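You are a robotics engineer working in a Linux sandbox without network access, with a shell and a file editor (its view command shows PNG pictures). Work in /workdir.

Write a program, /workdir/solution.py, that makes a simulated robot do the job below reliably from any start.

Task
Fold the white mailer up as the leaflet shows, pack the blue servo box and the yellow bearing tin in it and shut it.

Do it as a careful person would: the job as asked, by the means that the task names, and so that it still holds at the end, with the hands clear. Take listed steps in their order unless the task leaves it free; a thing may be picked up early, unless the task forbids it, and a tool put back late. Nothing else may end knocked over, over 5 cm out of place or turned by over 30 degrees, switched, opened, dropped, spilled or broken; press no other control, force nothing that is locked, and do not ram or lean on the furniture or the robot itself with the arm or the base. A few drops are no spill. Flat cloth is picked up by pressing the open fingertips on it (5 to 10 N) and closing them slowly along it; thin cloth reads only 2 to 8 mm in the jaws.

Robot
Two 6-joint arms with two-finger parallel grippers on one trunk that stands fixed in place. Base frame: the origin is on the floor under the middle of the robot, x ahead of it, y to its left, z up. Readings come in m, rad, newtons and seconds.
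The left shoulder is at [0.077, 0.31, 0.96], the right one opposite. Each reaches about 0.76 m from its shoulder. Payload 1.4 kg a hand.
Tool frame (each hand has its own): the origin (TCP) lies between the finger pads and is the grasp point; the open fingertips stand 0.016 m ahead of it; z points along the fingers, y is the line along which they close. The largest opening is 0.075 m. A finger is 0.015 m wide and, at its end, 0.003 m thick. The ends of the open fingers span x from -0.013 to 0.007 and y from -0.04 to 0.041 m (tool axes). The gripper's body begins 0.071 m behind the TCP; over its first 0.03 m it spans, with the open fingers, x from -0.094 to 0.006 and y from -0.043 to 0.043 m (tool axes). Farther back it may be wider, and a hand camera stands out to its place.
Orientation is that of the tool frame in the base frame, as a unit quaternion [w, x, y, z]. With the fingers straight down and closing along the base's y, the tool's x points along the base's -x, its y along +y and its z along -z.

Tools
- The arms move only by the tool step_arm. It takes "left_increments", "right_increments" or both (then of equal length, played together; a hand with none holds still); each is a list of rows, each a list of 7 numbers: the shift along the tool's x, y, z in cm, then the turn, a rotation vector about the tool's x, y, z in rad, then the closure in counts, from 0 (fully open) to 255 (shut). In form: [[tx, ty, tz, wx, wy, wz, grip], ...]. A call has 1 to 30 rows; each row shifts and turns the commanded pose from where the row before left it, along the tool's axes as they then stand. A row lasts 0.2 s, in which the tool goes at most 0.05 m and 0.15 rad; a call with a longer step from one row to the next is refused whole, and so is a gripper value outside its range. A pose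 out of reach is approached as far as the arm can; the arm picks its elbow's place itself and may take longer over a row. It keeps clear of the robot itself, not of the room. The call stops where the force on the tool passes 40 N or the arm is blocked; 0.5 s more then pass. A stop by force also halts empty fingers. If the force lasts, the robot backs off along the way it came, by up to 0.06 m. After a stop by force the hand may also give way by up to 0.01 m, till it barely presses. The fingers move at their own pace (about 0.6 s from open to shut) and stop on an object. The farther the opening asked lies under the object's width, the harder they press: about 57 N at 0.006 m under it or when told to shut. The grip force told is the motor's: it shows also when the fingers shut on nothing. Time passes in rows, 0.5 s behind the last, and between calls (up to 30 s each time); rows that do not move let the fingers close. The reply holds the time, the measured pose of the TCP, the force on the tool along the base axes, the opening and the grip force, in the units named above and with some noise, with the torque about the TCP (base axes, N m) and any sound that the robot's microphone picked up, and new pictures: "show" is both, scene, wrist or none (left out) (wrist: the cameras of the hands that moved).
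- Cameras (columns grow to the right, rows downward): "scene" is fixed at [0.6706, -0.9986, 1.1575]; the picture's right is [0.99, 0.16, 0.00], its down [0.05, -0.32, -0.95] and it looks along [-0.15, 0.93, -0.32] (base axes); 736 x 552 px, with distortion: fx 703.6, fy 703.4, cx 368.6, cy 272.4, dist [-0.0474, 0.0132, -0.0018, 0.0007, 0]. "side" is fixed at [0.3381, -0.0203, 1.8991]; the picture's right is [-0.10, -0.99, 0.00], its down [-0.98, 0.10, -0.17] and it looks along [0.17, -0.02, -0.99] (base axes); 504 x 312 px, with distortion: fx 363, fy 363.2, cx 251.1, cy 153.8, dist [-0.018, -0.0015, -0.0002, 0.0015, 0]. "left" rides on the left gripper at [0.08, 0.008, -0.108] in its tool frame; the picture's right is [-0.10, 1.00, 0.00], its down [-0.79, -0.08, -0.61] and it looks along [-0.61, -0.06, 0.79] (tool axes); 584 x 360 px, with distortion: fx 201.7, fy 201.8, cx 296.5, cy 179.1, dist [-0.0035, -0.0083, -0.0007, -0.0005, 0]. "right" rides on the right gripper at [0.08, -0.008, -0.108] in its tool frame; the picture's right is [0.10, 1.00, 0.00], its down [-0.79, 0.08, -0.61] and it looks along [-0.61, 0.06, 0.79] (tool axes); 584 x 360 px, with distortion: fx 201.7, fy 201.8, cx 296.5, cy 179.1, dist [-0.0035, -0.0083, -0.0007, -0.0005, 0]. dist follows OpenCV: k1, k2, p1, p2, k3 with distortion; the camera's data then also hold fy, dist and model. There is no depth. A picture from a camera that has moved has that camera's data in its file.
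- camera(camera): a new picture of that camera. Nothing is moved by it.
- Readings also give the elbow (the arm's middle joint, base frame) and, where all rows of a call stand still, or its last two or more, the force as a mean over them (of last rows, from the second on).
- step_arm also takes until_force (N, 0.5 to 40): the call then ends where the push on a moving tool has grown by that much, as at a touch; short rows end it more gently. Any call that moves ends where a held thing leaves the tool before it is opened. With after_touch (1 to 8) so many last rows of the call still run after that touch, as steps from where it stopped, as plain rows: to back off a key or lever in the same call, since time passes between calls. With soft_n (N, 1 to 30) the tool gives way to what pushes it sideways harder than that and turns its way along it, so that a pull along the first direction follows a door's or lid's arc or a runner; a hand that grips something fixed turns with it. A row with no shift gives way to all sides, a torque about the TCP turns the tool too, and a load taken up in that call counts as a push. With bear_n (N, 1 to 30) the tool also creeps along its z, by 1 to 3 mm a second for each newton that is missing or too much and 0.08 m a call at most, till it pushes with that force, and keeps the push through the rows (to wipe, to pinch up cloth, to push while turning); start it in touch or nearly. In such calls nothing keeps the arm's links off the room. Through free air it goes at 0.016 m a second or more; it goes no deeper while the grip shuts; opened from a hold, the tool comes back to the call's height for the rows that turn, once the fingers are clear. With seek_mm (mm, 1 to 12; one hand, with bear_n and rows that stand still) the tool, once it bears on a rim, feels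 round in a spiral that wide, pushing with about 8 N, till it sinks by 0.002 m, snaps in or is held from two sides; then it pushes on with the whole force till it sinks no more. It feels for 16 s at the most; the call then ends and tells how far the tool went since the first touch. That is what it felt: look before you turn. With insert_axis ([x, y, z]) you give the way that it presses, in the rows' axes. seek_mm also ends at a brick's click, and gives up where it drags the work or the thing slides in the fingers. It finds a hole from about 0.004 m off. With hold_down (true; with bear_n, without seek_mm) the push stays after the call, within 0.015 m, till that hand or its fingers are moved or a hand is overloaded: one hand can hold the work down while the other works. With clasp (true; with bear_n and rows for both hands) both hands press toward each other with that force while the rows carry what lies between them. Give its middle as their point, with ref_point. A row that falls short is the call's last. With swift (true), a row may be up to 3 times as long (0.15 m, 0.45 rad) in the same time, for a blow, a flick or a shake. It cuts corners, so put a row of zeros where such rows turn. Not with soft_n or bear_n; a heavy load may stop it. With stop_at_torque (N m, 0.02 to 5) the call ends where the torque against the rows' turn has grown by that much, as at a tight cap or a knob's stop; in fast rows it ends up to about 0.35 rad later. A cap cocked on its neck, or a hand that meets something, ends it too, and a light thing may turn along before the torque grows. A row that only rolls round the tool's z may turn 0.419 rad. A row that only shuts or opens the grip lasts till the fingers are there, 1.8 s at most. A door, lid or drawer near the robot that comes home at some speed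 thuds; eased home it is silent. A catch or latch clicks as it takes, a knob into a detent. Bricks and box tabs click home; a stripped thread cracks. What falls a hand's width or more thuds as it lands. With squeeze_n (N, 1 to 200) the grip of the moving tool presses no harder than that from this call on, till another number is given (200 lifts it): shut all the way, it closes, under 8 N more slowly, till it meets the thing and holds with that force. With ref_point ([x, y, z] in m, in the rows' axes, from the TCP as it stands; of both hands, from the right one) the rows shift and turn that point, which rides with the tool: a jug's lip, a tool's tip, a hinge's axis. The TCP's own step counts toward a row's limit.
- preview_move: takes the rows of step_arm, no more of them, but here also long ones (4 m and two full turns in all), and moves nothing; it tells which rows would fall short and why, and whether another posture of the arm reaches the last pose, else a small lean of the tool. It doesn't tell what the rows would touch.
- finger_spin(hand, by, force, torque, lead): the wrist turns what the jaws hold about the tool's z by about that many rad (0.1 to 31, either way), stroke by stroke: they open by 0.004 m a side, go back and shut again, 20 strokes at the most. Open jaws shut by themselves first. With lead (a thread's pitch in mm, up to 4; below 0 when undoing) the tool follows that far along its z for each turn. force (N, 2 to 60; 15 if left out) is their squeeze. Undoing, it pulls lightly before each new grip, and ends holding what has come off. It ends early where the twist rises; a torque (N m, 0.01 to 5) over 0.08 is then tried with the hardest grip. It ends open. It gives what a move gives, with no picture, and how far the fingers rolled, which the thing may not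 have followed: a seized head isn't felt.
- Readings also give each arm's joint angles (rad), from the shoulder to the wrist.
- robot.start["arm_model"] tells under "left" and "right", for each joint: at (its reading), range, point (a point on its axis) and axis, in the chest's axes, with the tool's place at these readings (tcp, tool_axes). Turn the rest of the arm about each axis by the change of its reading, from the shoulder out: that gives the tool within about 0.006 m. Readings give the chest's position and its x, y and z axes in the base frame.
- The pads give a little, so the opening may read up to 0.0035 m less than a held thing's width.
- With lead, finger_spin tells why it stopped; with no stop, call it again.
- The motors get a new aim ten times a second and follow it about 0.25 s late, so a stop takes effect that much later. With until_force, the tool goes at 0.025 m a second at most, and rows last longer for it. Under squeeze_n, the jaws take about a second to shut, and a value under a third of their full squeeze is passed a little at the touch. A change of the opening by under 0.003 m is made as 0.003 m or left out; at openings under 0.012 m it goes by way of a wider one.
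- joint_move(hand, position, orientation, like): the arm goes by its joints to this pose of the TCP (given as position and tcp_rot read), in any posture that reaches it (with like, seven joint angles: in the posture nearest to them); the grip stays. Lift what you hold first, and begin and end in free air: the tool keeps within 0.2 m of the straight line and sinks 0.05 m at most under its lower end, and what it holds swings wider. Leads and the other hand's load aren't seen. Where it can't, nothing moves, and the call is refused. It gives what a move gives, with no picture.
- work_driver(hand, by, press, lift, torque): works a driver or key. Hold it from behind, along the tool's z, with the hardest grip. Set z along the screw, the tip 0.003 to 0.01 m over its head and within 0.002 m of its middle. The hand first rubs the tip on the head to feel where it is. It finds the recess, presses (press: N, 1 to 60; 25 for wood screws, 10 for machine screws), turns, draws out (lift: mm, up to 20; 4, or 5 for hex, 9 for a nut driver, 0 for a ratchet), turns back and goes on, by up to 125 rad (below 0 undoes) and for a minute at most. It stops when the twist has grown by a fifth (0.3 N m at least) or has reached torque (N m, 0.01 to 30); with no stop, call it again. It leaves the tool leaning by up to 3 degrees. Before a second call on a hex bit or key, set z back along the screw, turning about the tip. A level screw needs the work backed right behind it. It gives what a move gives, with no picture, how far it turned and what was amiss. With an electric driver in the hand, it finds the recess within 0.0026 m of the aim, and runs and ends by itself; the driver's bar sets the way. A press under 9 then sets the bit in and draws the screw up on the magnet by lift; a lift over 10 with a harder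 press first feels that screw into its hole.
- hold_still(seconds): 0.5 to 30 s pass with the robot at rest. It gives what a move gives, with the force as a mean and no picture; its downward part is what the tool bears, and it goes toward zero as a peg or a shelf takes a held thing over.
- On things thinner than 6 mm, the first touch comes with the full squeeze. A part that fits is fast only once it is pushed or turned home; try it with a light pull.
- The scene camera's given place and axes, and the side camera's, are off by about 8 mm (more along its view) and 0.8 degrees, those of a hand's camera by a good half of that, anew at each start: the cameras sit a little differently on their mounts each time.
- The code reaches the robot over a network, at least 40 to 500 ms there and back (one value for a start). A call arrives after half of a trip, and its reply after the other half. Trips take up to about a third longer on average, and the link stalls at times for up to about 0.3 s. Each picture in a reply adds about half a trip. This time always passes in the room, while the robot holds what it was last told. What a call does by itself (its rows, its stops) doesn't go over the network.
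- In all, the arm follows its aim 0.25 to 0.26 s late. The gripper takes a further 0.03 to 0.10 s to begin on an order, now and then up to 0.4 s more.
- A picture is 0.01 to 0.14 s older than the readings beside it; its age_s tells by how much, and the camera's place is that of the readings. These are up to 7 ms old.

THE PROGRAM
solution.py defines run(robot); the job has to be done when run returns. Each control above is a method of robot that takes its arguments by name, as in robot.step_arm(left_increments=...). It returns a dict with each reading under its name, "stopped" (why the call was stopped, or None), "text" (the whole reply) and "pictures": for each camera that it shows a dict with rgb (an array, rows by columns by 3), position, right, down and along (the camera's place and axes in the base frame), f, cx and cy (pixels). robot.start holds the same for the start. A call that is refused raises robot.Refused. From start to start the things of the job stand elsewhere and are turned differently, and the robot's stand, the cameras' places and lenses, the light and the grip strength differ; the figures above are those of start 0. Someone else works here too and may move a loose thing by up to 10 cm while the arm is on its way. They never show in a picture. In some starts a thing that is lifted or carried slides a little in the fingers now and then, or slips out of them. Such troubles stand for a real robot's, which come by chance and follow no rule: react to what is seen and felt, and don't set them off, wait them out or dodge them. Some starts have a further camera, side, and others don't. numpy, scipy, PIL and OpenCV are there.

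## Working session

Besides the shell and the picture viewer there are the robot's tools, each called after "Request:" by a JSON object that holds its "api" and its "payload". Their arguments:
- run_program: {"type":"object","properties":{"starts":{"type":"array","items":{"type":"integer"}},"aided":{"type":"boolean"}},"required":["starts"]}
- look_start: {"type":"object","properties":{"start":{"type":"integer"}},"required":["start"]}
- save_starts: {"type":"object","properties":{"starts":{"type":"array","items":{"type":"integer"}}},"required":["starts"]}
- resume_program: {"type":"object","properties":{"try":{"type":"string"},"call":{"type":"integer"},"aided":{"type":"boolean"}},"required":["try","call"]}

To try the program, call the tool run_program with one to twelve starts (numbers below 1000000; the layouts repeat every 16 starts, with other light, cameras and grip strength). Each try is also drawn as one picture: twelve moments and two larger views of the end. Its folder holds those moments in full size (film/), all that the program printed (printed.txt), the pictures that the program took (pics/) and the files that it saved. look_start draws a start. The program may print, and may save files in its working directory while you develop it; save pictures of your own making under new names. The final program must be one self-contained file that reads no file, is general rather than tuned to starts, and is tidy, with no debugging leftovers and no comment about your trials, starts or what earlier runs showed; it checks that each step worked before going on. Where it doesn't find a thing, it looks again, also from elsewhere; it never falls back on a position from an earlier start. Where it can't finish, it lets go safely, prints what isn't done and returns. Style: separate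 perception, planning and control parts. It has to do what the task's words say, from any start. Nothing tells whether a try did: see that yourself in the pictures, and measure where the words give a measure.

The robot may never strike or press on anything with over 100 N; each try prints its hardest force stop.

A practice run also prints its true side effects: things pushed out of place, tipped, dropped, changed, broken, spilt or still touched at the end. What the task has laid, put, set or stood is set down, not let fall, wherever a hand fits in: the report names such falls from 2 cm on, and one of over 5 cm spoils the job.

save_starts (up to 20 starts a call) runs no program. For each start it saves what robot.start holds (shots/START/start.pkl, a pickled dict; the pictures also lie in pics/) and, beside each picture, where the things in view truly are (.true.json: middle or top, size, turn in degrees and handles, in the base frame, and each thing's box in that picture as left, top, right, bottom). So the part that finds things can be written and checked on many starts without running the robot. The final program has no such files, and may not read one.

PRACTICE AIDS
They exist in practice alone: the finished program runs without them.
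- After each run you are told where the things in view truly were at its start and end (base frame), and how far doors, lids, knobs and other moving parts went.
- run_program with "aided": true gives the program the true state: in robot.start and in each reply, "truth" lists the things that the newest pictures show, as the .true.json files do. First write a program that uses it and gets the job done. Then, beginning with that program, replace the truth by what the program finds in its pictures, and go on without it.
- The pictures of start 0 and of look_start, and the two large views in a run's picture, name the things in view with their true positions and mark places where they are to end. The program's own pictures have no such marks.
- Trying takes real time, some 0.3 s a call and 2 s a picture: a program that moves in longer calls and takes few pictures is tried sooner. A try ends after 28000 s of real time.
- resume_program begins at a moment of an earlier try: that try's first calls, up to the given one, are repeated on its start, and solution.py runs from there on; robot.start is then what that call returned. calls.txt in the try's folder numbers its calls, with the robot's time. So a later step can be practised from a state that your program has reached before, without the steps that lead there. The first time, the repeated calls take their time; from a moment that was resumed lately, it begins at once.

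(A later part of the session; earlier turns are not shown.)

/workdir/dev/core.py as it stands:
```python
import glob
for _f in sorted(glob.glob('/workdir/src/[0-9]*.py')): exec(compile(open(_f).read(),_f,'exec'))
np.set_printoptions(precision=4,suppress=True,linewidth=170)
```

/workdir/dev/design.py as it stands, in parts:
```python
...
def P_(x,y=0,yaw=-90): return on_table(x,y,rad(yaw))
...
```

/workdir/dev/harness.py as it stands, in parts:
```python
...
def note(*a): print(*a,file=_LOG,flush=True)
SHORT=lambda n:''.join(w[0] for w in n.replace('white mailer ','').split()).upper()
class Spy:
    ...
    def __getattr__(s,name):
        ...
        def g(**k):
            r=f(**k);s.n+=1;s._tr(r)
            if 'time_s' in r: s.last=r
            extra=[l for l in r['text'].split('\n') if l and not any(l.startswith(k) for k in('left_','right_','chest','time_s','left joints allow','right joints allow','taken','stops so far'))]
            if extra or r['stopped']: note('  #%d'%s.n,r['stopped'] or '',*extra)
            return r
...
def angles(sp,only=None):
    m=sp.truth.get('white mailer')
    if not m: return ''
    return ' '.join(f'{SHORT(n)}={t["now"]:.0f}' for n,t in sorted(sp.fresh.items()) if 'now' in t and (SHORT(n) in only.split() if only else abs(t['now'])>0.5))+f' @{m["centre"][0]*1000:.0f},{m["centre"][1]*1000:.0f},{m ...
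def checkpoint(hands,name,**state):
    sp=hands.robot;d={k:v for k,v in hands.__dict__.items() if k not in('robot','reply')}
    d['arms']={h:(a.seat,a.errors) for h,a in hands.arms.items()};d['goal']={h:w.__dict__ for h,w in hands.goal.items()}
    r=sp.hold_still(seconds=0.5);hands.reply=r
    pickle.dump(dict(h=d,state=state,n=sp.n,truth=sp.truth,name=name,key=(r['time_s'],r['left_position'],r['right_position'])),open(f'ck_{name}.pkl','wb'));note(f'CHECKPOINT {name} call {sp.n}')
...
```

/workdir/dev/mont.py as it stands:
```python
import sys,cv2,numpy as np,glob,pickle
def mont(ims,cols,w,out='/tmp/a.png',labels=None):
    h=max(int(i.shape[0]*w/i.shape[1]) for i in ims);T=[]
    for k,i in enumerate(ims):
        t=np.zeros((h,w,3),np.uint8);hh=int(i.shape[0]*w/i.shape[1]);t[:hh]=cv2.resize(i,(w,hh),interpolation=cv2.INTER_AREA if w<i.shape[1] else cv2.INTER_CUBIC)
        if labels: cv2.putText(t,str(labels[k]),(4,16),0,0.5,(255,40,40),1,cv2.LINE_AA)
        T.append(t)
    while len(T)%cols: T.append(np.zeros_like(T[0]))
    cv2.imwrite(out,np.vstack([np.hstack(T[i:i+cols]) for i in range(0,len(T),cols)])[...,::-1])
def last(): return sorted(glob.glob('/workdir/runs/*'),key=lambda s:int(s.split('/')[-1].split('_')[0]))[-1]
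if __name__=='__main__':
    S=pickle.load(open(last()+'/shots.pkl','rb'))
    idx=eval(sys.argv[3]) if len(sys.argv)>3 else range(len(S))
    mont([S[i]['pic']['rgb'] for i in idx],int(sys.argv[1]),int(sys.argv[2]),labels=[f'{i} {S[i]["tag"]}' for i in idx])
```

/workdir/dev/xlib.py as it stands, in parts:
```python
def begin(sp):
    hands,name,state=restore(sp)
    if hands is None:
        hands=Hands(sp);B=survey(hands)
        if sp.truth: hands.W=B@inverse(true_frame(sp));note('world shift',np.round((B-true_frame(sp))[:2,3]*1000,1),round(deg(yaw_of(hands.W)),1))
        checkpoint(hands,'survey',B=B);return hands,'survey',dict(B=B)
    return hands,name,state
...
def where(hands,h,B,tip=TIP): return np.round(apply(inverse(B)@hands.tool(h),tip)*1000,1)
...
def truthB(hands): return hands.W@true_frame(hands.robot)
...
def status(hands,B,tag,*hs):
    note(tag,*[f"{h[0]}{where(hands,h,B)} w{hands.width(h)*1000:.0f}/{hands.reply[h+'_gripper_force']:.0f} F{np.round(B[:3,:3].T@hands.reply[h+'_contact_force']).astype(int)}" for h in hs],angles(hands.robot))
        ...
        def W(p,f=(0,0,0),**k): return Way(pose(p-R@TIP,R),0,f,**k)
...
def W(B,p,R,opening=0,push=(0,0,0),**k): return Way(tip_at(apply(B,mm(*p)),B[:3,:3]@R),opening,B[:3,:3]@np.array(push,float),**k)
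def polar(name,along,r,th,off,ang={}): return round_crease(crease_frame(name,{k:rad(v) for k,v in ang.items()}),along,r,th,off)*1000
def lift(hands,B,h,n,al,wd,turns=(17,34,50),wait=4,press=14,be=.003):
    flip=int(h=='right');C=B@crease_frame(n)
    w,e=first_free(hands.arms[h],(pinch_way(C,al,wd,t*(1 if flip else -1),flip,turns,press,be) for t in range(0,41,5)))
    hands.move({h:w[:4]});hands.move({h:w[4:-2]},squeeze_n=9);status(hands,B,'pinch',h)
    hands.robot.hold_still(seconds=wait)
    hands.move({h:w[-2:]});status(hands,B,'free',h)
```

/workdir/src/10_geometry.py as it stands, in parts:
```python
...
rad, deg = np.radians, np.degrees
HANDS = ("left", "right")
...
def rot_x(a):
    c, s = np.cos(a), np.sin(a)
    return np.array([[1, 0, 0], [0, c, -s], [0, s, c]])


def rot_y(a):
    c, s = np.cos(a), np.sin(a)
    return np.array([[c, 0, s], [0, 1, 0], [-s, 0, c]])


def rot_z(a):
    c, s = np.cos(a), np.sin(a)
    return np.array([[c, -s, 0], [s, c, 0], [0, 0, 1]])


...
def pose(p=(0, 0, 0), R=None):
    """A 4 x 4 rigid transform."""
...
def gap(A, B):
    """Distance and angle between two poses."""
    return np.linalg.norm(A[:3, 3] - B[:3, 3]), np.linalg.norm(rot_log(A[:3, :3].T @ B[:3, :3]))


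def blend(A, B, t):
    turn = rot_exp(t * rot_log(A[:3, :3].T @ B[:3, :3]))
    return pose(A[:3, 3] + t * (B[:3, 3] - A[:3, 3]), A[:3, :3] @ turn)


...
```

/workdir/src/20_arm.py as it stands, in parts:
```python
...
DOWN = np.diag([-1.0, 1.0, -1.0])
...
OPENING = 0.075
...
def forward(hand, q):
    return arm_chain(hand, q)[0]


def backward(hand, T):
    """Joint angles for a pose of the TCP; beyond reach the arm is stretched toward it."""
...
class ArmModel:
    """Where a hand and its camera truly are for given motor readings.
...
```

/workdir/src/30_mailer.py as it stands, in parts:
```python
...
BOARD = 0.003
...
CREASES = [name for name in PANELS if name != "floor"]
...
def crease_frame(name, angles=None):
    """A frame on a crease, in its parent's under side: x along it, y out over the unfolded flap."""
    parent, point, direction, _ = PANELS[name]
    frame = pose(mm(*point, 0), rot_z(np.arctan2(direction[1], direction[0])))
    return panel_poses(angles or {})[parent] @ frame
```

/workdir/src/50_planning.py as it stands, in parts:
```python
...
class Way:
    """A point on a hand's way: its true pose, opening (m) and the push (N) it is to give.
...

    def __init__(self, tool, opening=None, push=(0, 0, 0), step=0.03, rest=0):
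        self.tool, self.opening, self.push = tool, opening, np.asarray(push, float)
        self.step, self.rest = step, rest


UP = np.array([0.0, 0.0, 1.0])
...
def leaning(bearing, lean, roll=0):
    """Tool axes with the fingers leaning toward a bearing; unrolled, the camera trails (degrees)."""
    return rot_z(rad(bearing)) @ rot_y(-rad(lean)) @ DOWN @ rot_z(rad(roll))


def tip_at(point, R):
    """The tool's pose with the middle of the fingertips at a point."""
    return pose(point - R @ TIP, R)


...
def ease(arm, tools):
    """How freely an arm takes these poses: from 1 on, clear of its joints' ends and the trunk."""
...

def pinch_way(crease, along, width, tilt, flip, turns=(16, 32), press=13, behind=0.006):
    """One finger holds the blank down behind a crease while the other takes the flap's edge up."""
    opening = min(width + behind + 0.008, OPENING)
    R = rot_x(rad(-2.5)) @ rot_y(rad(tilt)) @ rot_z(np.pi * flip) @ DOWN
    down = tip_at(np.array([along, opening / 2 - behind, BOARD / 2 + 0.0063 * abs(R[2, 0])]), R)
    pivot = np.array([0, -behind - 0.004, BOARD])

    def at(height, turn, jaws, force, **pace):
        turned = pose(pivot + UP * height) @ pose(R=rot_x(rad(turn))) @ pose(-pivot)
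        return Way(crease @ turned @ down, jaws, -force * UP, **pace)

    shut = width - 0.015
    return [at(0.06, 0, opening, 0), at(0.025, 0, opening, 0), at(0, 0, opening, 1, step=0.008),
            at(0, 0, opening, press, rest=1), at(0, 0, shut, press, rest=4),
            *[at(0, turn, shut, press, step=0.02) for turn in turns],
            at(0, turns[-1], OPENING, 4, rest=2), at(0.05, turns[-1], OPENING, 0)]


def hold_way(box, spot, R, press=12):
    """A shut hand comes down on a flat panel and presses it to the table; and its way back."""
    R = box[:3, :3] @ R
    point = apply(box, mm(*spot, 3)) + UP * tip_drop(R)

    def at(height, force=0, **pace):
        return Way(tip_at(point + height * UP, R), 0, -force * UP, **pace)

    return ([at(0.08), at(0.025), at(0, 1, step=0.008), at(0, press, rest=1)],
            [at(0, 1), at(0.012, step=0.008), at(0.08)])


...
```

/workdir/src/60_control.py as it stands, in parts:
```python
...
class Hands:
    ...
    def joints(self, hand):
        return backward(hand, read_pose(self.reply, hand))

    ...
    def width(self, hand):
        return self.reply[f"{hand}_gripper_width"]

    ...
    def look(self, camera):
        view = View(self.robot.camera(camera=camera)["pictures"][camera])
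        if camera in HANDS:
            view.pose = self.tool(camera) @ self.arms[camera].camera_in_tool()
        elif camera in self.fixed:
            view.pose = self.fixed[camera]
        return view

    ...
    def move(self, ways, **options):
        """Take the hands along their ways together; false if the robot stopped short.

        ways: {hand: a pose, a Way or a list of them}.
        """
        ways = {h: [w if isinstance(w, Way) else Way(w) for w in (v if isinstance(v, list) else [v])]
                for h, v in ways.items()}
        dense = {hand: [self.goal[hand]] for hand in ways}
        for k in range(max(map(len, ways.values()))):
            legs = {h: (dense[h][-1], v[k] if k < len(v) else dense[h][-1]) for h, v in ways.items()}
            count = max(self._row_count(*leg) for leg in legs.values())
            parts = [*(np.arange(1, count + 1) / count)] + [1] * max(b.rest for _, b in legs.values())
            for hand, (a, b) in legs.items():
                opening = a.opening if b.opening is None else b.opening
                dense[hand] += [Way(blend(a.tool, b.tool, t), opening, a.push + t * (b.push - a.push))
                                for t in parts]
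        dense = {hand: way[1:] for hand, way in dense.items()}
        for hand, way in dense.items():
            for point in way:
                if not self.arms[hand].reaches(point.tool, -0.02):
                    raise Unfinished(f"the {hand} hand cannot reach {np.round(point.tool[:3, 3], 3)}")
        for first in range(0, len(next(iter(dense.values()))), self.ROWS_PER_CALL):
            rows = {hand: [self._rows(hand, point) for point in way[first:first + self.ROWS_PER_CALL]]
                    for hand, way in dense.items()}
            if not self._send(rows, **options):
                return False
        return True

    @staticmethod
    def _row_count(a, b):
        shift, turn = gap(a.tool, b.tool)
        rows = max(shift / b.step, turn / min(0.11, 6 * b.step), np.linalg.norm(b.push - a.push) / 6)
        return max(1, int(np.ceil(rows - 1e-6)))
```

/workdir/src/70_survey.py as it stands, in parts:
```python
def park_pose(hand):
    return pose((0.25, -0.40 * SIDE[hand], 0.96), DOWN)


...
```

Request:
{"api": "resume_program", "payload": {"try": "027_start2", "call": 43, "aided": true}}

```text
start 2: the program ran to its end; ended at 145 s after 17 calls; force stops 0; side effects: parcel is still touched; picture: runs/030_start2/film.png
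truly, at the start (base frame, m): white mailer middle [0.41, 0.05, 0.741], turned -77.0 degrees; blue servo box middle [0.467, 0.336, 0.75], turned -33.0 degrees; white mailer inside top [0.414, 0.051, 0.743], turned -77.0 degrees; yellow bearing tin middle [0.488, -0.346, 0.748], turned 44.0 degrees; white mailer right front ear middle [0.354, -0.086, 0.741], turned to -0.0 degrees (shut 90.0, open 0.0); white mailer right outer wall middle [0.438, -0.075, 0.741], turned to -0.0 degrees (shut 90.0, open 0.0); white mailer right wall top middle [0.445, -0.107, 0.741], turned to 0.0 degrees (shut 90.0, open 0.0); white mailer right inner wall middle [0.453, -0.138, 0.741], turned to 0.0 degrees (shut 90.0, open 0.0); white mailer front wall middle [0.326, 0.031, 0.741], turned to 0.0 degrees (shut 90.0, open 0.0); white mailer right back ear middle [0.519, -0.048, 0.741], turned to 0.0 degrees (shut 90.0, open 0.0); white mailer back wall middle [0.494, 0.069, 0.741], turned to -0.0 degrees (shut 90.0, open 0.0); white mailer left front ear middle [0.301, 0.148, 0.741], turned to -0.0 degrees (shut 90.0, open 0.0); white mailer left outer wall middle [0.381, 0.175, 0.741], turned to -0.0 degrees (shut 90.0, open 0.0); white mailer right lid wing middle [0.601, -0.018, 0.741], turned to 0.0 degrees (shut 90.0, open 0.0); white mailer left inner wall middle [0.367, 0.238, 0.741], turned to 0.0 degrees (shut 90.0, open 0.0); white mailer left wall top middle [0.374, 0.207, 0.741], turned to 0.0 degrees (shut 90.0, open 0.0)
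truly, at the end (base frame, m): white mailer middle [0.401, 0.004, 0.741], turned -91.0 degrees; blue servo box middle [0.467, 0.336, 0.75], turned -33.0 degrees; white mailer inside top [0.405, 0.004, 0.743], turned -91.0 degrees; yellow bearing tin middle [0.488, -0.346, 0.748], turned 44.0 degrees; white mailer right outer wall middle [0.4, -0.124, 0.742], turned to 0.1 degrees (shut 90.0, open 0.0); white mailer right front ear middle [0.315, -0.115, 0.742], turned to 0.1 degrees (shut 90.0, open 0.0); white mailer right wall top middle [0.4, -0.157, 0.742], turned to 0.0 degrees (shut 90.0, open 0.0); white mailer front wall middle [0.316, 0.005, 0.742], turned to 0.1 degrees (shut 90.0, open 0.0); white mailer right back ear middle [0.485, -0.117, 0.742], turned to 0.0 degrees (shut 90.0, open 0.0); white mailer right inner wall middle [0.399, -0.189, 0.742], turned to -0.0 degrees (shut 90.0, open 0.0); white mailer back wall middle [0.488, 0.003, 0.742], turned to 0.3 degrees (shut 90.0, open 0.0); white mailer left outer wall middle [0.403, 0.132, 0.742], turned to 0.0 degrees (shut 90.0, open 0.0); white mailer left wall top middle [0.403, 0.165, 0.742], turned to 0.0 degrees (shut 90.0, open 0.0); white mailer left back ear middle [0.487, 0.123, 0.742], turned to 0.2 degrees (shut 90.0, open 0.0); white mailer left front ear middle [0.318, 0.125, 0.742], turned to 0.0 degrees (shut 90.0, open 0.0); white mailer left inner wall middle [0.404, 0.197, 0.742], turned to 0.0 degrees (shut 90.0, open 0.0)
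truly, parts that move: white mailer right front ear turns from 90 (shut) to 0 (open) degrees: -0 at the start, -0 to 0.1 on the way, 0.1 at the end; white mailer right outer wall turns from 90 (shut) to 0 (open) degrees: -0 at the start, -0 to 0.1 on the way, 0.1 at the end; white mailer right wall top turns from 90 (shut) to 0 (open) degrees: 0 at the start, 0 to 0 on the way, 0 at the end; white mailer right inner wall turns from 90 (shut) to 0 (open) degrees: 0 at the start, 0 to 0 on the way, -0 at the end; white mailer front wall turns from 90 (shut) to 0 (open) degrees: 0 at the start, 0 to 0.1 on the way, 0.1 at the end; white mailer right back ear turns from 90 (shut) to 0 (open) degrees: 0 at the start, 0 to 0 on the way, 0 at the end; white mailer back wall turns from 90 (shut) to 0 (open) degrees: -0 at the start, -0.1 to 1.5 on the way, 0.3 at the end; white mailer left front ear turns from 90 (shut) to 0 (open) degrees: -0 at the start, -0 to -0 on the way, 0 at the end
```

```bash
cd /workdir; dev/lg 170
```

```text
resumed /workdir/runs/027_start2/ck_P.pkl 0.0004
pinch l[-99.2 177. 24.2] w34/0 F[-4 -3 15] LLW=6 @391,7,-85
free l[-106.5 176. 81.3] w75/0 F[0 0 -1] LLW=6 @391,6,-86
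ready l[-156.9 178.7 9.6] w0/17 F[0 -4 2] r[67.8 -13. 5.2] w0/41 F[2 -3 19] LLW=6 @392,8,-85
CHECKPOINT wing call 49
in l[-140.7 180.8 3.8] w0/18 F[-3 5 -1] LLW=6 @393,8,-85
in l[-132.7 187.5 2.9] w0/17 F[-4 7 -2] LLW=7 @396,7,-87
in l[-122.3 192.5 3.6] w0/17 F[-4 4 -1] LLW=11 @399,5,-89
10 l[-117.3 193.6 13.2] w0/17 F[-4 -1 0] LLW=21 @400,5,-90
20 l[-95.9 188.9 32.8] w0/17 F[-3 1 -2] BW=1 LLW=52 L=1 @401,4,-91
40 l[-81. 154.5 69. ] w0/18 F[0 -3 -1] LLW=30 @401,4,-91
70 l[-75.6 104.7 112.6] w0/17 F[0 5 -2] LLW=30 @401,4,-91
105 l[-71. 31.5 123. ] w0/18 F[-1 5 -1] @401,4,-91
CHECKPOINT b105 call 60
calls 60 real 49
```

```bash
cd /workdir; cat > dev/d5.py <<'E'
from design import *
arms={h:ArmModel(h,np.eye(4)) for h in HANDS}
def tilt(h,B,n,al,wd,turn):
    C=B@crease_frame(n);out=None
    for t in sorted(range(-45,46,5),key=abs):
        for flip in(0,1):
            if ease(arms[h],pinch_way(C,al,wd,t,flip,(turn/2,turn))[2:-1])>=1: return f'{t}/{flip}'
    return '--'
for yaw in(-90,-80,-70):
  for x in(.34,.38,.42):
    for y in(-.06,0,.06,.12):
        B=P_(x,y,yaw)
        print(yaw,x,y,'Lwing',tilt('left',B,'left lid wing',.175,.0505,45),'front L/R',tilt('left',B,'front wall',.05,.06,45),tilt('right',B,'front wall',-.05,.06,45),'sides',tilt('left',B,'left wall top',0,.0655,45),tilt('right',B,'right wall top',0,.0655,45),'Lear',tilt('left',B,'left back ear',.08,.053,45))
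E
cd dev; python3 d5.py
```

```text
-90 0.34 -0.06 Lwing -40/0 front L/R 10/1 0/0 sides 0/0 0/1 Lear -25/0
-90 0.34 0 Lwing -25/0 front L/R 5/1 -5/0 sides 0/0 0/1 Lear -15/0
-90 0.34 0.06 Lwing -20/0 front L/R 0/1 -10/0 sides 0/0 0/1 Lear -5/0
-90 0.34 0.12 Lwing -10/0 front L/R 0/1 -15/0 sides 0/0 15/1 Lear 0/0
-90 0.38 -0.06 Lwing -45/0 front L/R 20/1 -10/0 sides -5/0 0/1 Lear -30/0
-90 0.38 0 Lwing -35/0 front L/R 15/1 -15/0 sides 0/0 0/1 Lear -15/0
-90 0.38 0.06 Lwing -25/0 front L/R 10/1 -20/0 sides 0/0 5/1 Lear -10/0
-90 0.38 0.12 Lwing -15/0 front L/R 0/0 -25/0 sides 0/0 20/1 Lear 0/0
-90 0.42 -0.06 Lwing -- front L/R 30/1 -15/1 sides -10/0 0/1 Lear -35/0
-90 0.42 0 Lwing -40/0 front L/R 25/1 -25/0 sides 0/0 0/1 Lear -25/0
-90 0.42 0.06 Lwing -30/0 front L/R 15/0 -30/0 sides 0/0 10/1 Lear -15/0
-90 0.42 0.12 Lwing -25/0 front L/R 10/0 -35/0 sides 0/0 25/1 Lear -5/0
-80 0.34 -0.06 Lwing -40/0 front L/R 5/1 0/0 sides -5/0 0/1 Lear -30/0
-80 0.34 0 Lwing -25/0 front L/R 0/1 -10/0 sides 0/0 0/1 Lear -15/0
-80 0.34 0.06 Lwing -15/0 front L/R 0/1 -20/0 sides 0/0 0/1 Lear -5/0
-80 0.34 0.12 Lwing -10/0 front L/R 0/1 -25/0 sides 0/0 10/1 Lear 0/0
-80 0.38 -0.06 Lwing -45/0 front L/R 10/1 -10/1 sides -10/0 0/1 Lear -35/0
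-80 0.38 0 Lwing -35/0 front L/R 5/1 -15/1 sides 0/0 0/1 Lear -20/0
-80 0.38 0.06 Lwing -25/0 front L/R 0/1 -30/0 sides 0/0 5/1 Lear -10/0
-80 0.38 0.12 Lwing -15/0 front L/R 0/1 -35/0 sides 0/0 15/1 Lear 0/0
-80 0.42 -0.06 Lwing -- front L/R 20/1 -35/1 sides -15/0 0/1 Lear -40/0
-80 0.42 0 Lwing -40/0 front L/R 15/1 -30/1 sides -5/0 0/1 Lear -25/0
-80 0.42 0.06 Lwing -30/0 front L/R 10/1 -30/1 sides 0/0 10/1 Lear -15/0
-80 0.42 0.12 Lwing -25/0 front L/R 10/1 -45/0 sides 0/0 20/1 Lear -10/0
-70 0.34 -0.06 Lwing -40/0 front L/R -- 0/1 sides -- 0/1 Lear -25/1
-70 0.34 0 Lwing -30/0 front L/R -10/1 -15/1 sides 10/0 0/1 Lear -20/0
-70 0.34 0.06 Lwing -20/0 front L/R -10/1 -20/1 sides 10/0 0/1 Lear -5/0
-70 0.34 0.12 Lwing -10/0 front L/R -10/1 -35/1 sides 10/0 10/1 Lear 0/0
-70 0.38 -0.06 Lwing -45/0 front L/R 5/1 -45/1 sides -10/1 0/1 Lear -40/0
-70 0.38 0 Lwing -35/0 front L/R 0/1 -40/1 sides 0/0 0/1 Lear -25/0
-70 0.38 0.06 Lwing -25/0 front L/R 0/1 -40/1 sides 0/0 0/1 Lear -15/0
-70 0.38 0.12 Lwing -15/0 front L/R 0/1 -40/1 sides 0/0 10/1 Lear -5/0
-70 0.42 -0.06 Lwing -- front L/R 10/1 -- sides -25/0 0/1 Lear -45/0
-70 0.42 0 Lwing -40/0 front L/R 5/1 -- sides -10/0 0/1 Lear -30/0
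-70 0.42 0.06 Lwing -35/0 front L/R 5/1 -- sides 0/0 5/1 Lear -20/0
-70 0.42 0.12 Lwing -25/0 front L/R 0/1 -- sides 0/0 15/1 Lear -10/0
```

```bash
cd /workdir; python3 - <<'E'
import re
s=open('src/50_planning.py').read()
a=s.index('def pinch_way');b=s.index('def hold_way')
s=s[:a]+'''def pinch_way(crease, along, width, tilt, flip, turns=(22, 48), press=14, behind=0.004):
    """One finger holds the blank down behind a crease while the other takes the flap's edge up.

    Returns the way down, a pair of ways (bite, let go) for each turn, and the way off.
    """
    opening = min(width + behind + 0.008, OPENING)
    R = rot_x(rad(-2.5)) @ rot_y(rad(tilt)) @ rot_z(np.pi * flip) @ DOWN
    down = tip_at(np.array([along, opening / 2 - behind, BOARD / 2 + 0.0063 * abs(R[2, 0])]), R)
    pivot = np.array([0, -behind - 0.004, BOARD])

    def at(height, turn, jaws, force, inward=0.0, **pace):
        turned = pose(pivot + UP * height) @ pose(R=rot_x(rad(turn))) @ pose(-pivot - [0, inward, 0])
        return Way(crease @ turned @ down, jaws, -force * UP, **pace)

    shut, bite = width - 0.02, (opening - width - behind) / 2
    return ([at(0.06, 0, opening, 0), at(0.025, 0, opening, 0), at(0, 0, opening, 1, step=0.008)],
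            [([at(0, 0, opening, press, rest=1), at(0, 0, shut, press, bite, rest=4),
               at(0, turn, shut, press, bite, step=0.012)],
              [at(0, turn, opening, 4, rest=1), at(0, 0, opening, 2, step=0.02)]) for turn in turns],
            [at(0, turns[-1], OPENING, 3, rest=2), at(0.05, turns[-1], OPENING, 0)])


'''+s[b:]
open('src/50_planning.py','w').write(s)
s=open('dev/xlib.py').read()
s=s[:s.index('def lift')]+'''def flat(x): return [x] if isinstance(x,Way) else [w for y in x for w in flat(y)]
def lift(hands,B,h,n,al,wd,turns=(22,48),wait=4,press=14,be=.004):
    C=B@crease_frame(n);sp=hands.robot
    for t,flip in((t,f) for t in sorted(range(-45,46,5),key=abs) for f in((0,1) if h=='left' else (1,0))):
        on,bites,off=w=pinch_way(C,al,wd,t,flip,turns,press,be)
        if ease(hands.arms[h],flat(w))>=1: break
    note(n,h,t,flip);only=' '.join(SHORT(k) for k in CREASES if k.startswith(n) or 'top' in n and k==h+' inner wall')
    def st(tag): note(' ',tag,where(hands,h,C),round(hands.width(h)*1000,1),hands.reply[h+'_gripper_force'],angles(sp,only))
    hands.move({h:on})
    for k,(bite,back) in enumerate(bites):
        hands.move({h:bite[:2]},squeeze_n=9);st('bite');hands.move({h:bite[2:]});st('turn')
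        if k<len(bites)-1: hands.move({h:back})
    sp.hold_still(seconds=wait)
    hands.move({h:off});st('free')
'''
open('dev/xlib.py','w').write(s)
E
cat > dev/x.py <<'E'
def main(sp):
    hands,name,S=begin(sp)
    for h,n,al,wd in(('left','left lid wing',.178,.0505),('left','front wall',.05,.06),('left','left wall top',0,.0655),('right','right wall top',0,.0655)):
        lift(hands,truthB(hands),h,n,al,wd)
        if n!='left lid wing' and n!='front wall': hands.move({h:park_pose(h)})
        else: hands.move({h:pose((0,0,.04))@hands.goal[h].tool})
    hands.look('scene');note(angles(sp))
    checkpoint(hands,'scored',B=truthB(hands))
E
dev/mk dev/x.py
```

```text
(no output)
```

Request:
{"api": "resume_program", "payload": {"try": "027_start2", "call": 43, "aided": true}}

```text
start 2: the program ran to its end; ended at 153 s after 17 calls; force stops 1, the hardest at 40 N; side effects: none; picture: runs/031_start2/film.png
truly, at the start (base frame, m): white mailer middle [0.41, 0.05, 0.741], turned -77.0 degrees; blue servo box middle [0.467, 0.336, 0.75], turned -33.0 degrees; white mailer inside top [0.414, 0.051, 0.743], turned -77.0 degrees; yellow bearing tin middle [0.488, -0.346, 0.748], turned 44.0 degrees; white mailer right front ear middle [0.354, -0.086, 0.741], turned to -0.0 degrees (shut 90.0, open 0.0); white mailer right outer wall middle [0.438, -0.075, 0.741], turned to -0.0 degrees (shut 90.0, open 0.0); white mailer right wall top middle [0.445, -0.107, 0.741], turned to 0.0 degrees (shut 90.0, open 0.0); white mailer right inner wall middle [0.453, -0.138, 0.741], turned to 0.0 degrees (shut 90.0, open 0.0); white mailer front wall middle [0.326, 0.031, 0.741], turned to 0.0 degrees (shut 90.0, open 0.0); white mailer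 right back ear middle [0.519, -0.048, 0.741], turned to 0.0 degrees (shut 90.0, open 0.0); white mailer back wall middle [0.494, 0.069, 0.741], turned to -0.0 degrees (shut 90.0, open 0.0); white mailer left front ear middle [0.301, 0.148, 0.741], turned to -0.0 degrees (shut 90.0, open 0.0); white mailer left outer wall middle [0.381, 0.175, 0.741], turned to -0.0 degrees (shut 90.0, open 0.0); white mailer right lid wing middle [0.601, -0.018, 0.741], turned to 0.0 degrees (shut 90.0, open 0.0); white mailer left inner wall middle [0.367, 0.238, 0.741], turned to 0.0 degrees (shut 90.0, open 0.0); white mailer left wall top middle [0.374, 0.207, 0.741], turned to 0.0 degrees (shut 90.0, open 0.0)
truly, at the end (base frame, m): white mailer middle [0.398, 0.005, 0.742], turned -86.0 degrees; blue servo box middle [0.467, 0.336, 0.75], turned -33.0 degrees; white mailer inside top [0.402, 0.006, 0.743], turned -86.0 degrees; yellow bearing tin middle [0.488, -0.346, 0.748], turned 44.0 degrees; white mailer right front ear middle [0.322, -0.12, 0.743], turned to 0.1 degrees (shut 90.0, open 0.0); white mailer front wall middle [0.313, 0.0, 0.743], turned to 3.4 degrees (shut 90.0, open 0.0); white mailer left front ear middle [0.306, 0.119, 0.743], turned to 0.1 degrees (shut 90.0, open 0.0); white mailer right wall top middle [0.409, -0.155, 0.742], turned to -0.0 degrees (shut 90.0, open 0.0); white mailer right inner wall middle [0.411, -0.187, 0.742], turned to -0.0 degrees (shut 90.0, open 0.0); white mailer right outer wall middle [0.406, -0.122, 0.742], turned to 0.1 degrees (shut 90.0, open 0.0); white mailer left outer wall middle [0.39, 0.133, 0.742], turned to 0.2 degrees (shut 90.0, open 0.0); white mailer left wall top middle [0.387, 0.166, 0.742], turned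 to 0.0 degrees (shut 90.0, open 0.0); white mailer left inner wall middle [0.385, 0.198, 0.742], turned to 0.0 degrees (shut 90.0, open 0.0); white mailer back wall middle [0.484, 0.011, 0.742], turned to -0.2 degrees (shut 90.0, open 0.0); white mailer left back ear middle [0.475, 0.13, 0.742], turned to 0.2 degrees (shut 90.0, open 0.0); white mailer right back ear middle [0.49, -0.109, 0.742], turned to 0.0 degrees (shut 90.0, open 0.0)
truly, parts that move: white mailer right front ear turns from 90 (shut) to 0 (open) degrees: -0 at the start, -0 to 0.1 on the way, 0.1 at the end; white mailer right outer wall turns from 90 (shut) to 0 (open) degrees: -0 at the start, -0 to 0.3 on the way, 0.1 at the end; white mailer right wall top turns from 90 (shut) to 0 (open) degrees: 0 at the start, 0 to 0 on the way, -0 at the end; white mailer right inner wall turns from 90 (shut) to 0 (open) degrees: 0 at the start, 0 to 0 on the way, -0 at the end; white mailer front wall turns from 90 (shut) to 0 (open) degrees: 0 at the start, 0 to 21.3 on the way, 3.4 at the end; white mailer right back ear turns from 90 (shut) to 0 (open) degrees: 0 at the start, 0 to 0 on the way, 0 at the end; white mailer back wall turns from 90 (shut) to 0 (open) degrees: -0 at the start, -0.2 to -0 on the way, -0.2 at the end; white mailer left front ear turns from 90 (shut) to 0 (open) degrees: -0 at the start, -0 to 0.1 on the way, 0.1 at the end
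```

```bash
cd /workdir; dev/lg 170
```

```text
resumed /workdir/runs/027_start2/ck_P.pkl 0.0004
left lid wing left -35 0
 bite [176.2 24. 9.2] 53.5 9.7 LLW=0 @391,7,-85
 turn [175.5 18.1 17.9] 41.3 0.1 LLW=6 @391,7,-86
 bite [176.8 25.7 9.4] 48.3 17.2 LLW=6 @392,7,-86
 turn [176.4 15.6 27.7] 46.0 7.3 LLW=54 @392,7,-86
 free [179.6 17.9 78. ] 75.0 0.0 LLW=27 @393,7,-86
front wall left 20 1
 bite [51.8 30.1 7. ] 54.8 17.3 FW=0 @392,7,-86
 turn [54.1 27.7 17.5] 54.5 10.2 FW=21 @392,7,-86
 #57 stopped in row 8 (left hand): the force on the tool passed its limit at 40 N (the readings are from after the stop); the commanded pose is now the measured one stopp
 bite [50.7 31. 6.3] 54.2 0.1 FW=4 @395,5,-86
 turn [51.5 22.7 24.2] 40.3 0.0 FW=2 @396,6,-86 tilt 2
 free [48.5 24.4 79.7] 75.0 0.1 FW=3 @398,5,-86
Traceback (most recent call last):
 File "solution.py", line 910, in run
 try: main(sp)
 ~~~~^^^^
 File "solution.py", line 969, in main
 else: hands.move({h:pose((0,0,.04))@hands.goal[h].tool})
 ~~~~~~~~~~^^^^^^^^^^^^^^^^^^^^^^^^^^^^^^^^^^^^^^^^
 File "solution.py", line 783, in move
 raise Unfinished(f"the {hand} hand cannot reach {np.round(point.tool[:3, 3], 3)}")
<run_path>.Unfinished: the left hand cannot reach [0.314 0.055 0.874]

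calls 60 real 54
```

```bash
cd /workdir; sed -n '50,60p' runs/031_start2/calls.txt | cut -c1-420; grep '#57' runs/031_start2/log.txt | cut -c150-900
```

```text
50 126.9 s hold_still
51 128.6 s step_arm
52 129.6 s step_arm
53 134.5 s step_arm
54 137.1 s step_arm
55 138.8 s step_arm
56 140.8 s step_arm
57 143.2 s step_arm
58 146.2 s step_arm
59 150.8 s hold_still
60 152.5 s step_arm
the measured one stopped in row 8 (left hand): the force on the tool passed its limit at 40 N (the readings are from after the stop); the commanded pose is now the measured one
```

```bash
cd /workdir; python3 - <<'E'
s=open('src/50_planning.py').read()
a=s.index('def pinch_way');b=s.index('def hold_way')
s=s[:a]+'''def pinch_way(crease, along, width, tilt, flip, turn=48, press=13, behind=0.004):
    """One finger holds the blank down behind a crease while the other takes the flap's edge up.

    Returns the way down, the pinch and the way off.
    """
    opening = min(width + behind + 0.008, OPENING)
    R = rot_x(rad(-2.5)) @ rot_y(rad(tilt)) @ rot_z(np.pi * flip) @ DOWN
    down = tip_at(np.array([along, opening / 2 - behind, BOARD / 2 + 0.0063 * abs(R[2, 0])]), R)
    pivot = np.array([0, -behind - 0.004, BOARD])

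    def at(height, turn, jaws, force, inward=0.0, **pace):
        turned = pose(pivot + UP * height) @ pose(R=rot_x(rad(turn))) @ pose(-pivot - [0, inward, 0])
        return Way(crease @ turned @ down, jaws, -force * UP, **pace)

    shut, bite = width - 0.02, (opening - width - behind) / 2
    return ([at(0.06, 0, opening, 0), at(0.025, 0, opening, 0), at(0, 0, opening, 1, step=0.008),
             at(0, 0, opening, press, rest=1)],
            [at(0, 0, shut, press, bite, rest=4), at(0, turn, shut, press, bite, step=0.012)],
            [at(0, turn, OPENING, 3, step=0.02, rest=2), at(0.03, turn, OPENING, 0, step=0.02),
             at(0.07, turn / 2, OPENING, 0)])


'''+s[b:]
open('src/50_planning.py','w').write(s)

s=open('src/60_control.py').read()
a=s.index("        dense = {hand: [self.goal[hand]] for hand in ways}");b=s.index("        dense = {hand: way[1:]")
s=s[:a]+'''        dense = {hand: [self.goal[hand]] for hand in ways}
        for k in range(max(map(len, ways.values()))):
            legs = {h: (dense[h][-1], v[k] if k < len(v) else dense[h][-1]) for h, v in ways.items()}
            paths = {hand: self._path(hand, *leg) for hand, leg in legs.items()}
            count = max(self._row_count(paths[hand], *leg) for hand, leg in legs.items())
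            rest = max(v[k].rest for v in ways.values() if k < len(v))
            for hand, (a, b) in legs.items():
                opening = a.opening if b.opening is None else b.opening
                dense[hand] += [Way(paths[hand](t), opening, a.push + t * (b.push - a.push))
                                for t in [*(np.arange(1, count + 1) / count)] + [1] * rest]
'''+s[b:]
a=s.index("    @staticmethod\n    def _row_count")
s=s[:a]+'''    def _path(self, hand, a, b):
        """The poses along a leg: straight where it is slow, else evenly by the joints."""
        if b.step < Way.FREE:
            return lambda t: blend(a.tool, b.tool, t)
        first, last = backward(hand, a.tool), backward(hand, b.tool)
        return lambda t: b.tool if t == 1 else forward(hand, first + t * (last - first))

    @staticmethod
    def _row_count(path, a, b):
        tools = [path(t) for t in np.linspace(0, 1, 5)]
        shift, turn = 4 * np.max([gap(*pair) for pair in zip(tools, tools[1:])], 0)
        rows = max(shift / b.step, turn / min(0.125, 6 * b.step), np.linalg.norm(b.push - a.push) / 6)
        return max(1, int(np.ceil(rows - 1e-3)))

'''
open('src/60_control.py','w').write(s)
s=open('src/50_planning.py').read()
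s=s.replace('''    def __init__(self, tool, opening=None, push=(0, 0, 0), step=0.03, rest=0):''','''    FREE = 0.03

    def __init__(self, tool, opening=None, push=(0, 0, 0), step=FREE, rest=0):''')
open('src/50_planning.py','w').write(s)
s=open('dev/xlib.py').read()
s=s[:s.index('def lift')]+'''def lift(hands,h,n,al,wd,wait=4,**k):
    sp=hands.robot;only=' '.join(SHORT(k) for k in CREASES if k.startswith(n) or 'top' in n and k==h+' inner wall')
    for attempt in range(4):
        C=truthB(hands)@crease_frame(n)
        for t,flip in((t,f) for t in sorted(range(-45,46,5),key=abs) for f in((0,1) if h=='left' else (1,0))):
            on,bite,off=w=pinch_way(C,al,wd,t,flip,**k)
            if ease(hands.arms[h],flat(w))>=1: break
        ok=hands.move({h:on}) and hands.move({h:bite},squeeze_n=9)
        held=ok and hands.width(h)>wd-.014 and hands.reply[h+'_gripper_force']>3
        note(n,t,flip,held,where(hands,h,C),round(hands.width(h)*1000,1),hands.reply[h+'_gripper_force'],angles(sp,only))
        if held: sp.hold_still(seconds=wait)
        hands.move({h:off if ok else on[0]});note('  ',angles(sp,only))
        if held: break
'''
open('dev/xlib.py','w').write(s)
s=open('dev/harness.py').read()
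s=s.replace("if extra or r['stopped']: note('  #%d'%s.n,r['stopped'] or '',*extra)","if extra or r['stopped']: note('  #%d'%s.n,*[e.split('(the readings')[0].split('; the comm')[0] for e in extra or [r['stopped']]])")
open('dev/harness.py','w').write(s)
E
cat > dev/x.py <<'E'
def main(sp):
    hands,name,S=begin(sp)
    lift(hands,'right','right wall top',0,.0655);hands.move({'right':park_pose('right')})
    for h,n,al,wd in(('left','left wall top',0,.0655),('left','front wall',.05,.06),('left','left lid wing',.178,.0505)):
        lift(hands,h,n,al,wd)
    hands.move({h:park_pose(h)})
    hands.look('scene');note(angles(sp))
    checkpoint(hands,'scored',B=truthB(hands))
E
dev/mk dev/x.py
```

```text
(no output)
```

Request:
{"api": "resume_program", "payload": {"try": "027_start2", "call": 43, "aided": true}}

```text
start 2: the program ran to its end; ended at 198 s after 26 calls; force stops 0; side effects: none; picture: runs/032_start2/film.png
truly, at the start (base frame, m): white mailer middle [0.41, 0.05, 0.741], turned -77.0 degrees; blue servo box middle [0.467, 0.336, 0.75], turned -33.0 degrees; white mailer inside top [0.414, 0.051, 0.743], turned -77.0 degrees; yellow bearing tin middle [0.488, -0.346, 0.748], turned 44.0 degrees; white mailer right front ear middle [0.354, -0.086, 0.741], turned to -0.0 degrees (shut 90.0, open 0.0); white mailer right outer wall middle [0.438, -0.075, 0.741], turned to -0.0 degrees (shut 90.0, open 0.0); white mailer right wall top middle [0.445, -0.107, 0.741], turned to 0.0 degrees (shut 90.0, open 0.0); white mailer right inner wall middle [0.453, -0.138, 0.741], turned to 0.0 degrees (shut 90.0, open 0.0); white mailer front wall middle [0.326, 0.031, 0.741], turned to 0.0 degrees (shut 90.0, open 0.0); white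 mailer right back ear middle [0.519, -0.048, 0.741], turned to 0.0 degrees (shut 90.0, open 0.0); white mailer back wall middle [0.494, 0.069, 0.741], turned to -0.0 degrees (shut 90.0, open 0.0); white mailer left front ear middle [0.301, 0.148, 0.741], turned to -0.0 degrees (shut 90.0, open 0.0); white mailer left outer wall middle [0.381, 0.175, 0.741], turned to -0.0 degrees (shut 90.0, open 0.0); white mailer right lid wing middle [0.601, -0.018, 0.741], turned to 0.0 degrees (shut 90.0, open 0.0); white mailer left inner wall middle [0.367, 0.238, 0.741], turned to 0.0 degrees (shut 90.0, open 0.0); white mailer left wall top middle [0.374, 0.207, 0.741], turned to 0.0 degrees (shut 90.0, open 0.0)
truly, at the end (base frame, m): white mailer middle [0.395, 0.005, 0.742], turned -86.0 degrees; blue servo box middle [0.467, 0.336, 0.75], turned -33.0 degrees; white mailer inside top [0.399, 0.005, 0.743], turned -86.0 degrees; yellow bearing tin middle [0.488, -0.346, 0.748], turned 44.0 degrees; white mailer left inner wall middle [0.381, 0.195, 0.752], turned to 20.5 degrees (shut 90.0, open 0.0); white mailer right inner wall middle [0.409, -0.186, 0.752], turned to 21.2 degrees (shut 90.0, open 0.0); white mailer right front ear middle [0.321, -0.121, 0.753], turned to 0.1 degrees (shut 90.0, open 0.0); white mailer left wall top middle [0.383, 0.165, 0.742], turned to -0.4 degrees (shut 90.0, open 0.0); white mailer right wall top middle [0.407, -0.156, 0.742], turned to -0.5 degrees (shut 90.0, open 0.0); white mailer left front ear middle [0.304, 0.118, 0.753], turned to 0.1 degrees (shut 90.0, open 0.0); white mailer right outer wall middle [0.404, -0.123, 0.742], turned to 0.1 degrees (shut 90.0, open 0.0); white mailer left outer wall middle [0.385, 0.132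, 0.742], turned to 0.3 degrees (shut 90.0, open 0.0); white mailer left back ear middle [0.47, 0.13, 0.742], turned to 0.3 degrees (shut 90.0, open 0.0); white mailer right back ear middle [0.488, -0.109, 0.742], turned to 0.3 degrees (shut 90.0, open 0.0); white mailer front wall middle [0.312, -0.001, 0.753], turned to 22.9 degrees (shut 90.0, open 0.0)
truly, parts that move: white mailer right front ear turns from 90 (shut) to 0 (open) degrees: -0 at the start, -0 to 0.1 on the way, 0.1 at the end; white mailer right outer wall turns from 90 (shut) to 0 (open) degrees: -0 at the start, -0.1 to 0.2 on the way, 0.1 at the end; white mailer right wall top turns from 90 (shut) to 0 (open) degrees: 0 at the start, -0.5 to 4.9 on the way, -0.5 at the end; white mailer right inner wall turns from 90 (shut) to 0 (open) degrees: 0 at the start, -0.6 to 45 on the way, 21.2 at the end; white mailer front wall turns from 90 (shut) to 0 (open) degrees: 0 at the start, 0 to 47.3 on the way, 22.9 at the end; white mailer right back ear turns from 90 (shut) to 0 (open) degrees: 0 at the start, 0 to 0.3 on the way, 0.3 at the end; white mailer back wall turns from 90 (shut) to 0 (open) degrees: -0 at the start, -0.1 to -0 on the way, -0.1 at the end; white mailer left front ear turns from 90 (shut) to 0 (open) degrees: -0 at the start, -0 to 0.1 on the way, 0.1 at the end
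```

```bash
cd /workdir; dev/lg 170
```

```text
resumed /workdir/runs/027_start2/ck_P.pkl 0.0004
right wall top 0 1 False [1.3 17.5 24. ] 46.2 0.1 RIW=-1 RWT=1 @391,5,-86
 RIW=-1 RWT=1 @391,5,-86
right wall top 0 1 True [2.2 21.7 27.7] 52.5 7.7 RIW=43 RWT=5 @392,9,-86
 RIW=21 RWT=-0 @392,9,-86
left wall top 0 0 False [-1.7 19.7 25.2] 45.7 0.0 LIW=-0 LWT=1 @392,11,-86
 LIW=-0 LWT=1 @393,8,-86
left wall top 0 0 True [-1.5 23.4 29. ] 57.0 6.0 LIW=42 LWT=8 @394,8,-86
 LIW=21 LWT=-0 @395,4,-86
front wall 20 1 True [54.2 20.9 29.3] 54.5 9.9 FW=47 @394,4,-86
 FW=23 @394,4,-86
left lid wing -35 0 True [175.4 15.7 28.1] 44.7 11.8 LLW=48 @395,5,-86
 LLW=24 @395,5,-86
FW=23 LIW=20 RIW=21 @395,5,-86
CHECKPOINT scored call 69
calls 69 real 139
```

```bash
cd /workdir; cat > dev/x.py <<'E'
def main(sp):
    hands,name,S=begin(sp);B=truthB(hands)
    on,off=hold_way(B,(70,-5),leaning(150,38,-90),14)
    def P(th,x,o,**k):
        u=min(th/60,1);return W(B,polar('back wall',x,124,th,o),leaning(10-10*u,50+10*u,-85),**{'step':.012,**k})
    R=leaning(10,50,-85)
    hands.move({'left':[W(B,(-165,180,70),R),W(B,(-160,180,30),R),W(B,(-155,180,10),R,step=.008),W(B,(-155,180,10),R,rest=1)],'right':on});status(hands,B,'ready',*HANDS)
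    for x in(-125,-102): hands.move({'left':W(B,(x,180,10),R,step=.008)});status(hands,B,'in','left')
    for th,x,o in((10,-95,0),(20,-82,6),(40,-78,8),(70,-75,8),(90,-72,8),(108,-72,8)):
        hands.move({'left':P(th,x,o)});status(hands,B,th,'left')
        if th in(20,108): hands.look('scene')
    sp.hold_still(seconds=3)
    hands.move({'left':[P(th,-72,8,step=.025) for th in(90,70,50)]});status(hands,B,'back','left')
    on2,off2=hold_way(B,(145,-20),leaning(172,33,90),15)
    hands.move({'right':off});hands.move({'right':on2});status(hands,B,'held','right')
    checkpoint(hands,'b105',B=B)
    for th in(70,90,110,130,145,152):
        hands.move({'left':P(th,-72,8)});status(hands,B,th,'left')
    hands.look('scene')
    sp.hold_still(seconds=8)
    hands.move({'left':[P(th,-72,8,step=.025) for th in(130,110,90,70)]});status(hands,B,'back','left')
    checkpoint(hands,'b140',B=B)
E
dev/mk dev/x.py
```

```text
(no output)
```

Request:
{"api": "resume_program", "payload": {"try": "032_start2", "call": 69, "aided": true}}

```text
start 2: the program ran to its end; ended at 252 s after 28 calls; force stops 0; side effects: parcel right side is still touched; picture: runs/033_start2/film.png
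truly, at the start (base frame, m): white mailer middle [0.41, 0.05, 0.741], turned -77.0 degrees; blue servo box middle [0.467, 0.336, 0.75], turned -33.0 degrees; white mailer inside top [0.414, 0.051, 0.743], turned -77.0 degrees; yellow bearing tin middle [0.488, -0.346, 0.748], turned 44.0 degrees; white mailer right front ear middle [0.354, -0.086, 0.741], turned to -0.0 degrees (shut 90.0, open 0.0); white mailer right outer wall middle [0.438, -0.075, 0.741], turned to -0.0 degrees (shut 90.0, open 0.0); white mailer right wall top middle [0.445, -0.107, 0.741], turned to 0.0 degrees (shut 90.0, open 0.0); white mailer right inner wall middle [0.453, -0.138, 0.741], turned to 0.0 degrees (shut 90.0, open 0.0); white mailer front wall middle [0.326, 0.031, 0.741], turned to 0.0 degrees (shut 90.0, open 0.0); white mailer right back ear middle [0.519, -0.048, 0.741], turned to 0.0 degrees (shut 90.0, open 0.0); white mailer back wall middle [0.494, 0.069, 0.741], turned to -0.0 degrees (shut 90.0, open 0.0); white mailer left front ear middle [0.301, 0.148, 0.741], turned to -0.0 degrees (shut 90.0, open 0.0); white mailer left outer wall middle [0.381, 0.175, 0.741], turned to -0.0 degrees (shut 90.0, open 0.0); white mailer right lid wing middle [0.601, -0.018, 0.741], turned to 0.0 degrees (shut 90.0, open 0.0); white mailer left inner wall middle [0.367, 0.238, 0.741], turned to 0.0 degrees (shut 90.0, open 0.0); white mailer left wall top middle [0.374, 0.207, 0.741], turned to 0.0 degrees (shut 90.0, open 0.0)
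truly, at the end (base frame, m): white mailer middle [0.4, 0.006, 0.742], turned -88.0 degrees; blue servo box middle [0.467, 0.336, 0.75], turned -33.0 degrees; white mailer inside top [0.404, 0.006, 0.743], turned -88.0 degrees; yellow bearing tin middle [0.488, -0.346, 0.748], turned 44.0 degrees; white mailer right wall top middle [0.407, -0.155, 0.741], turned to 0.6 degrees (shut 90.0, open 0.0); white mailer right outer wall middle [0.406, -0.122, 0.741], turned to -0.1 degrees (shut 90.0, open 0.0); white mailer right inner wall middle [0.408, -0.185, 0.752], turned to 21.2 degrees (shut 90.0, open 0.0); white mailer right front ear middle [0.323, -0.118, 0.752], turned to 0.1 degrees (shut 90.0, open 0.0); white mailer left lid wing middle [0.558, 0.115, 0.788], turned to 42.9 degrees (shut 90.0, open 0.0); white mailer right back ear middle [0.489, -0.11, 0.75], turned to 0.3 degrees (shut 90.0, open 0.0); white mailer left back ear middle [0.479, 0.129, 0.75], turned to 0.2 degrees (shut 90.0, open 0.0); white mailer lid middle [0.566, 0.013, 0.773], turned to -0.7 degrees (shut 90.0, open 0.0); white mailer back wall middle [0.485, 0.009, 0.75], turned to 16.6 degrees (shut 90.0, open 0.0); white mailer left outer wall middle [0.395, 0.134, 0.742], turned to 0.1 degrees (shut 90.0, open 0.0); white mailer front wall middle [0.317, 0.002, 0.753], turned to 22.9 degrees (shut 90.0, open 0.0); white mailer left wall top middle [0.393, 0.166, 0.742], turned to -0.4 degrees (shut 90.0, open 0.0)
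truly, parts that move: white mailer right front ear turns from 90 (shut) to 0 (open) degrees: -0 at the start, -0 to 0.1 on the way, 0.1 at the end; white mailer right outer wall turns from 90 (shut) to 0 (open) degrees: -0 at the start, -0.1 to 1.3 on the way, -0.1 at the end; white mailer right wall top turns from 90 (shut) to 0 (open) degrees: 0 at the start, -0.5 to 4.9 on the way, 0.6 at the end; white mailer right inner wall turns from 90 (shut) to 0 (open) degrees: 0 at the start, -0.6 to 45 on the way, 21.2 at the end; white mailer front wall turns from 90 (shut) to 0 (open) degrees: 0 at the start, 0 to 47.3 on the way, 22.9 at the end; white mailer right back ear turns from 90 (shut) to 0 (open) degrees: 0 at the start, 0 to 0.3 on the way, 0.3 at the end; white mailer back wall turns from 90 (shut) to 0 (open) degrees: -0 at the start, -0.1 to 48 on the way, 16.6 at the end; white mailer left front ear turns from 90 (shut) to 0 (open) degrees: -0 at the start, -0 to 0.1 on the way, 0.1 at the end
```

```bash
cd /workdir; dev/lg 170; python3 dev/mont.py 3 500
```

```text
resumed /workdir/runs/032_start2/ck_scored.pkl 0.0008
ready l[-154.6 178.3 11.4] w0/0 F[0 -1 1] r[68.9 -12.5 4.4] w0/18 F[0 -1 19] FW=23 LIW=20 LLW=24 RIW=21 @397,6,-86
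in l[-127.8 179.7 9.6] w0/0 F[-1 3 -2] FW=23 LLW=27 RIW=21 @397,6,-86
in l[-109.1 181.9 9.1] w0/0 F[-3 5 -1] FW=23 LLW=43 RIW=21 @397,6,-86
10 l[-102.7 181.3 19.6] w0/0 F[-2 -2 -1] BW=2 FW=23 LLW=52 RIW=21 @398,6,-86
20 l[-97.9 182.7 25.7] w0/0 F[-4 6 -4] BW=4 FW=23 LLW=52 L=2 RIW=21 @399,5,-87
40 l[-94.3 170.5 58. ] w0/0 F[-3 4 -3] BW=16 FW=23 LLW=57 L=9 RIW=21 ROW=1 @400,5,-87 tilt 1
70 l[-90. 123. 104.8] w0/0 F[-4 9 -2] BW=48 FW=23 LLW=70 L=9 RIW=21 ROW=1 @400,5,-87 tilt 1
90 l[-71.8 64.7 120.8] w0/0 F[0 -1 -1] BW=17 FW=23 LIW=20 LLW=43 RIW=21 ROW=1 @400,5,-87
108 l[-73.1 27. 120. ] w0/0 F[-1 6 -2] BW=17 FW=23 LIW=20 RIW=21 ROW=1 @400,5,-87
back l[-74.4 142.7 94.4] w0/0 F[0 -9 1] BW=17 FW=23 LLW=43 L=-1 RIW=21 ROW=1 @400,5,-87
held r[142.4 -21. 4. ] w0/19 F[1 1 17] BW=17 FW=23 LLW=43 L=-1 RIW=21 @400,6,-88
CHECKPOINT b105 call 87
70 l[-72.6 105.6 114. ] w0/0 F[-1 4 0] BW=17 FW=23 LLW=43 L=-1 RIW=21 RWT=1 @400,6,-88
90 l[-72.8 64.7 124.9] w0/0 F[-1 4 -1] BW=17 FW=23 LIW=20 LLW=43 RIW=21 RWT=1 @400,6,-88
110 l[-71.9 21.6 120.9] w0/0 F[0 4 -2] BW=17 FW=23 LIW=20 RIW=21 RWT=1 @400,6,-88
130 l[-71.8 -18.6 104.2] w0/0 F[-1 2 -1] BW=17 FW=23 LIW=20 RIW=21 RWT=1 @400,6,-88
145 l[-71.8 -41. 83. ] w0/0 F[0 1 1] BW=17 FW=23 LIW=20 RIW=21 RWT=1 @400,6,-88
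152 l[-71.3 -49.8 69.6] w0/0 F[-2 0 3] BW=17 FW=23 LIW=20 RIW=21 RWT=1 @400,6,-88
back l[-71.7 106.2 117.2] w0/0 F[1 -6 2] BW=17 FW=23 LLW=43 L=-1 RIW=21 RWT=1 @400,6,-88
CHECKPOINT b140 call 97
calls 97 real 55
```

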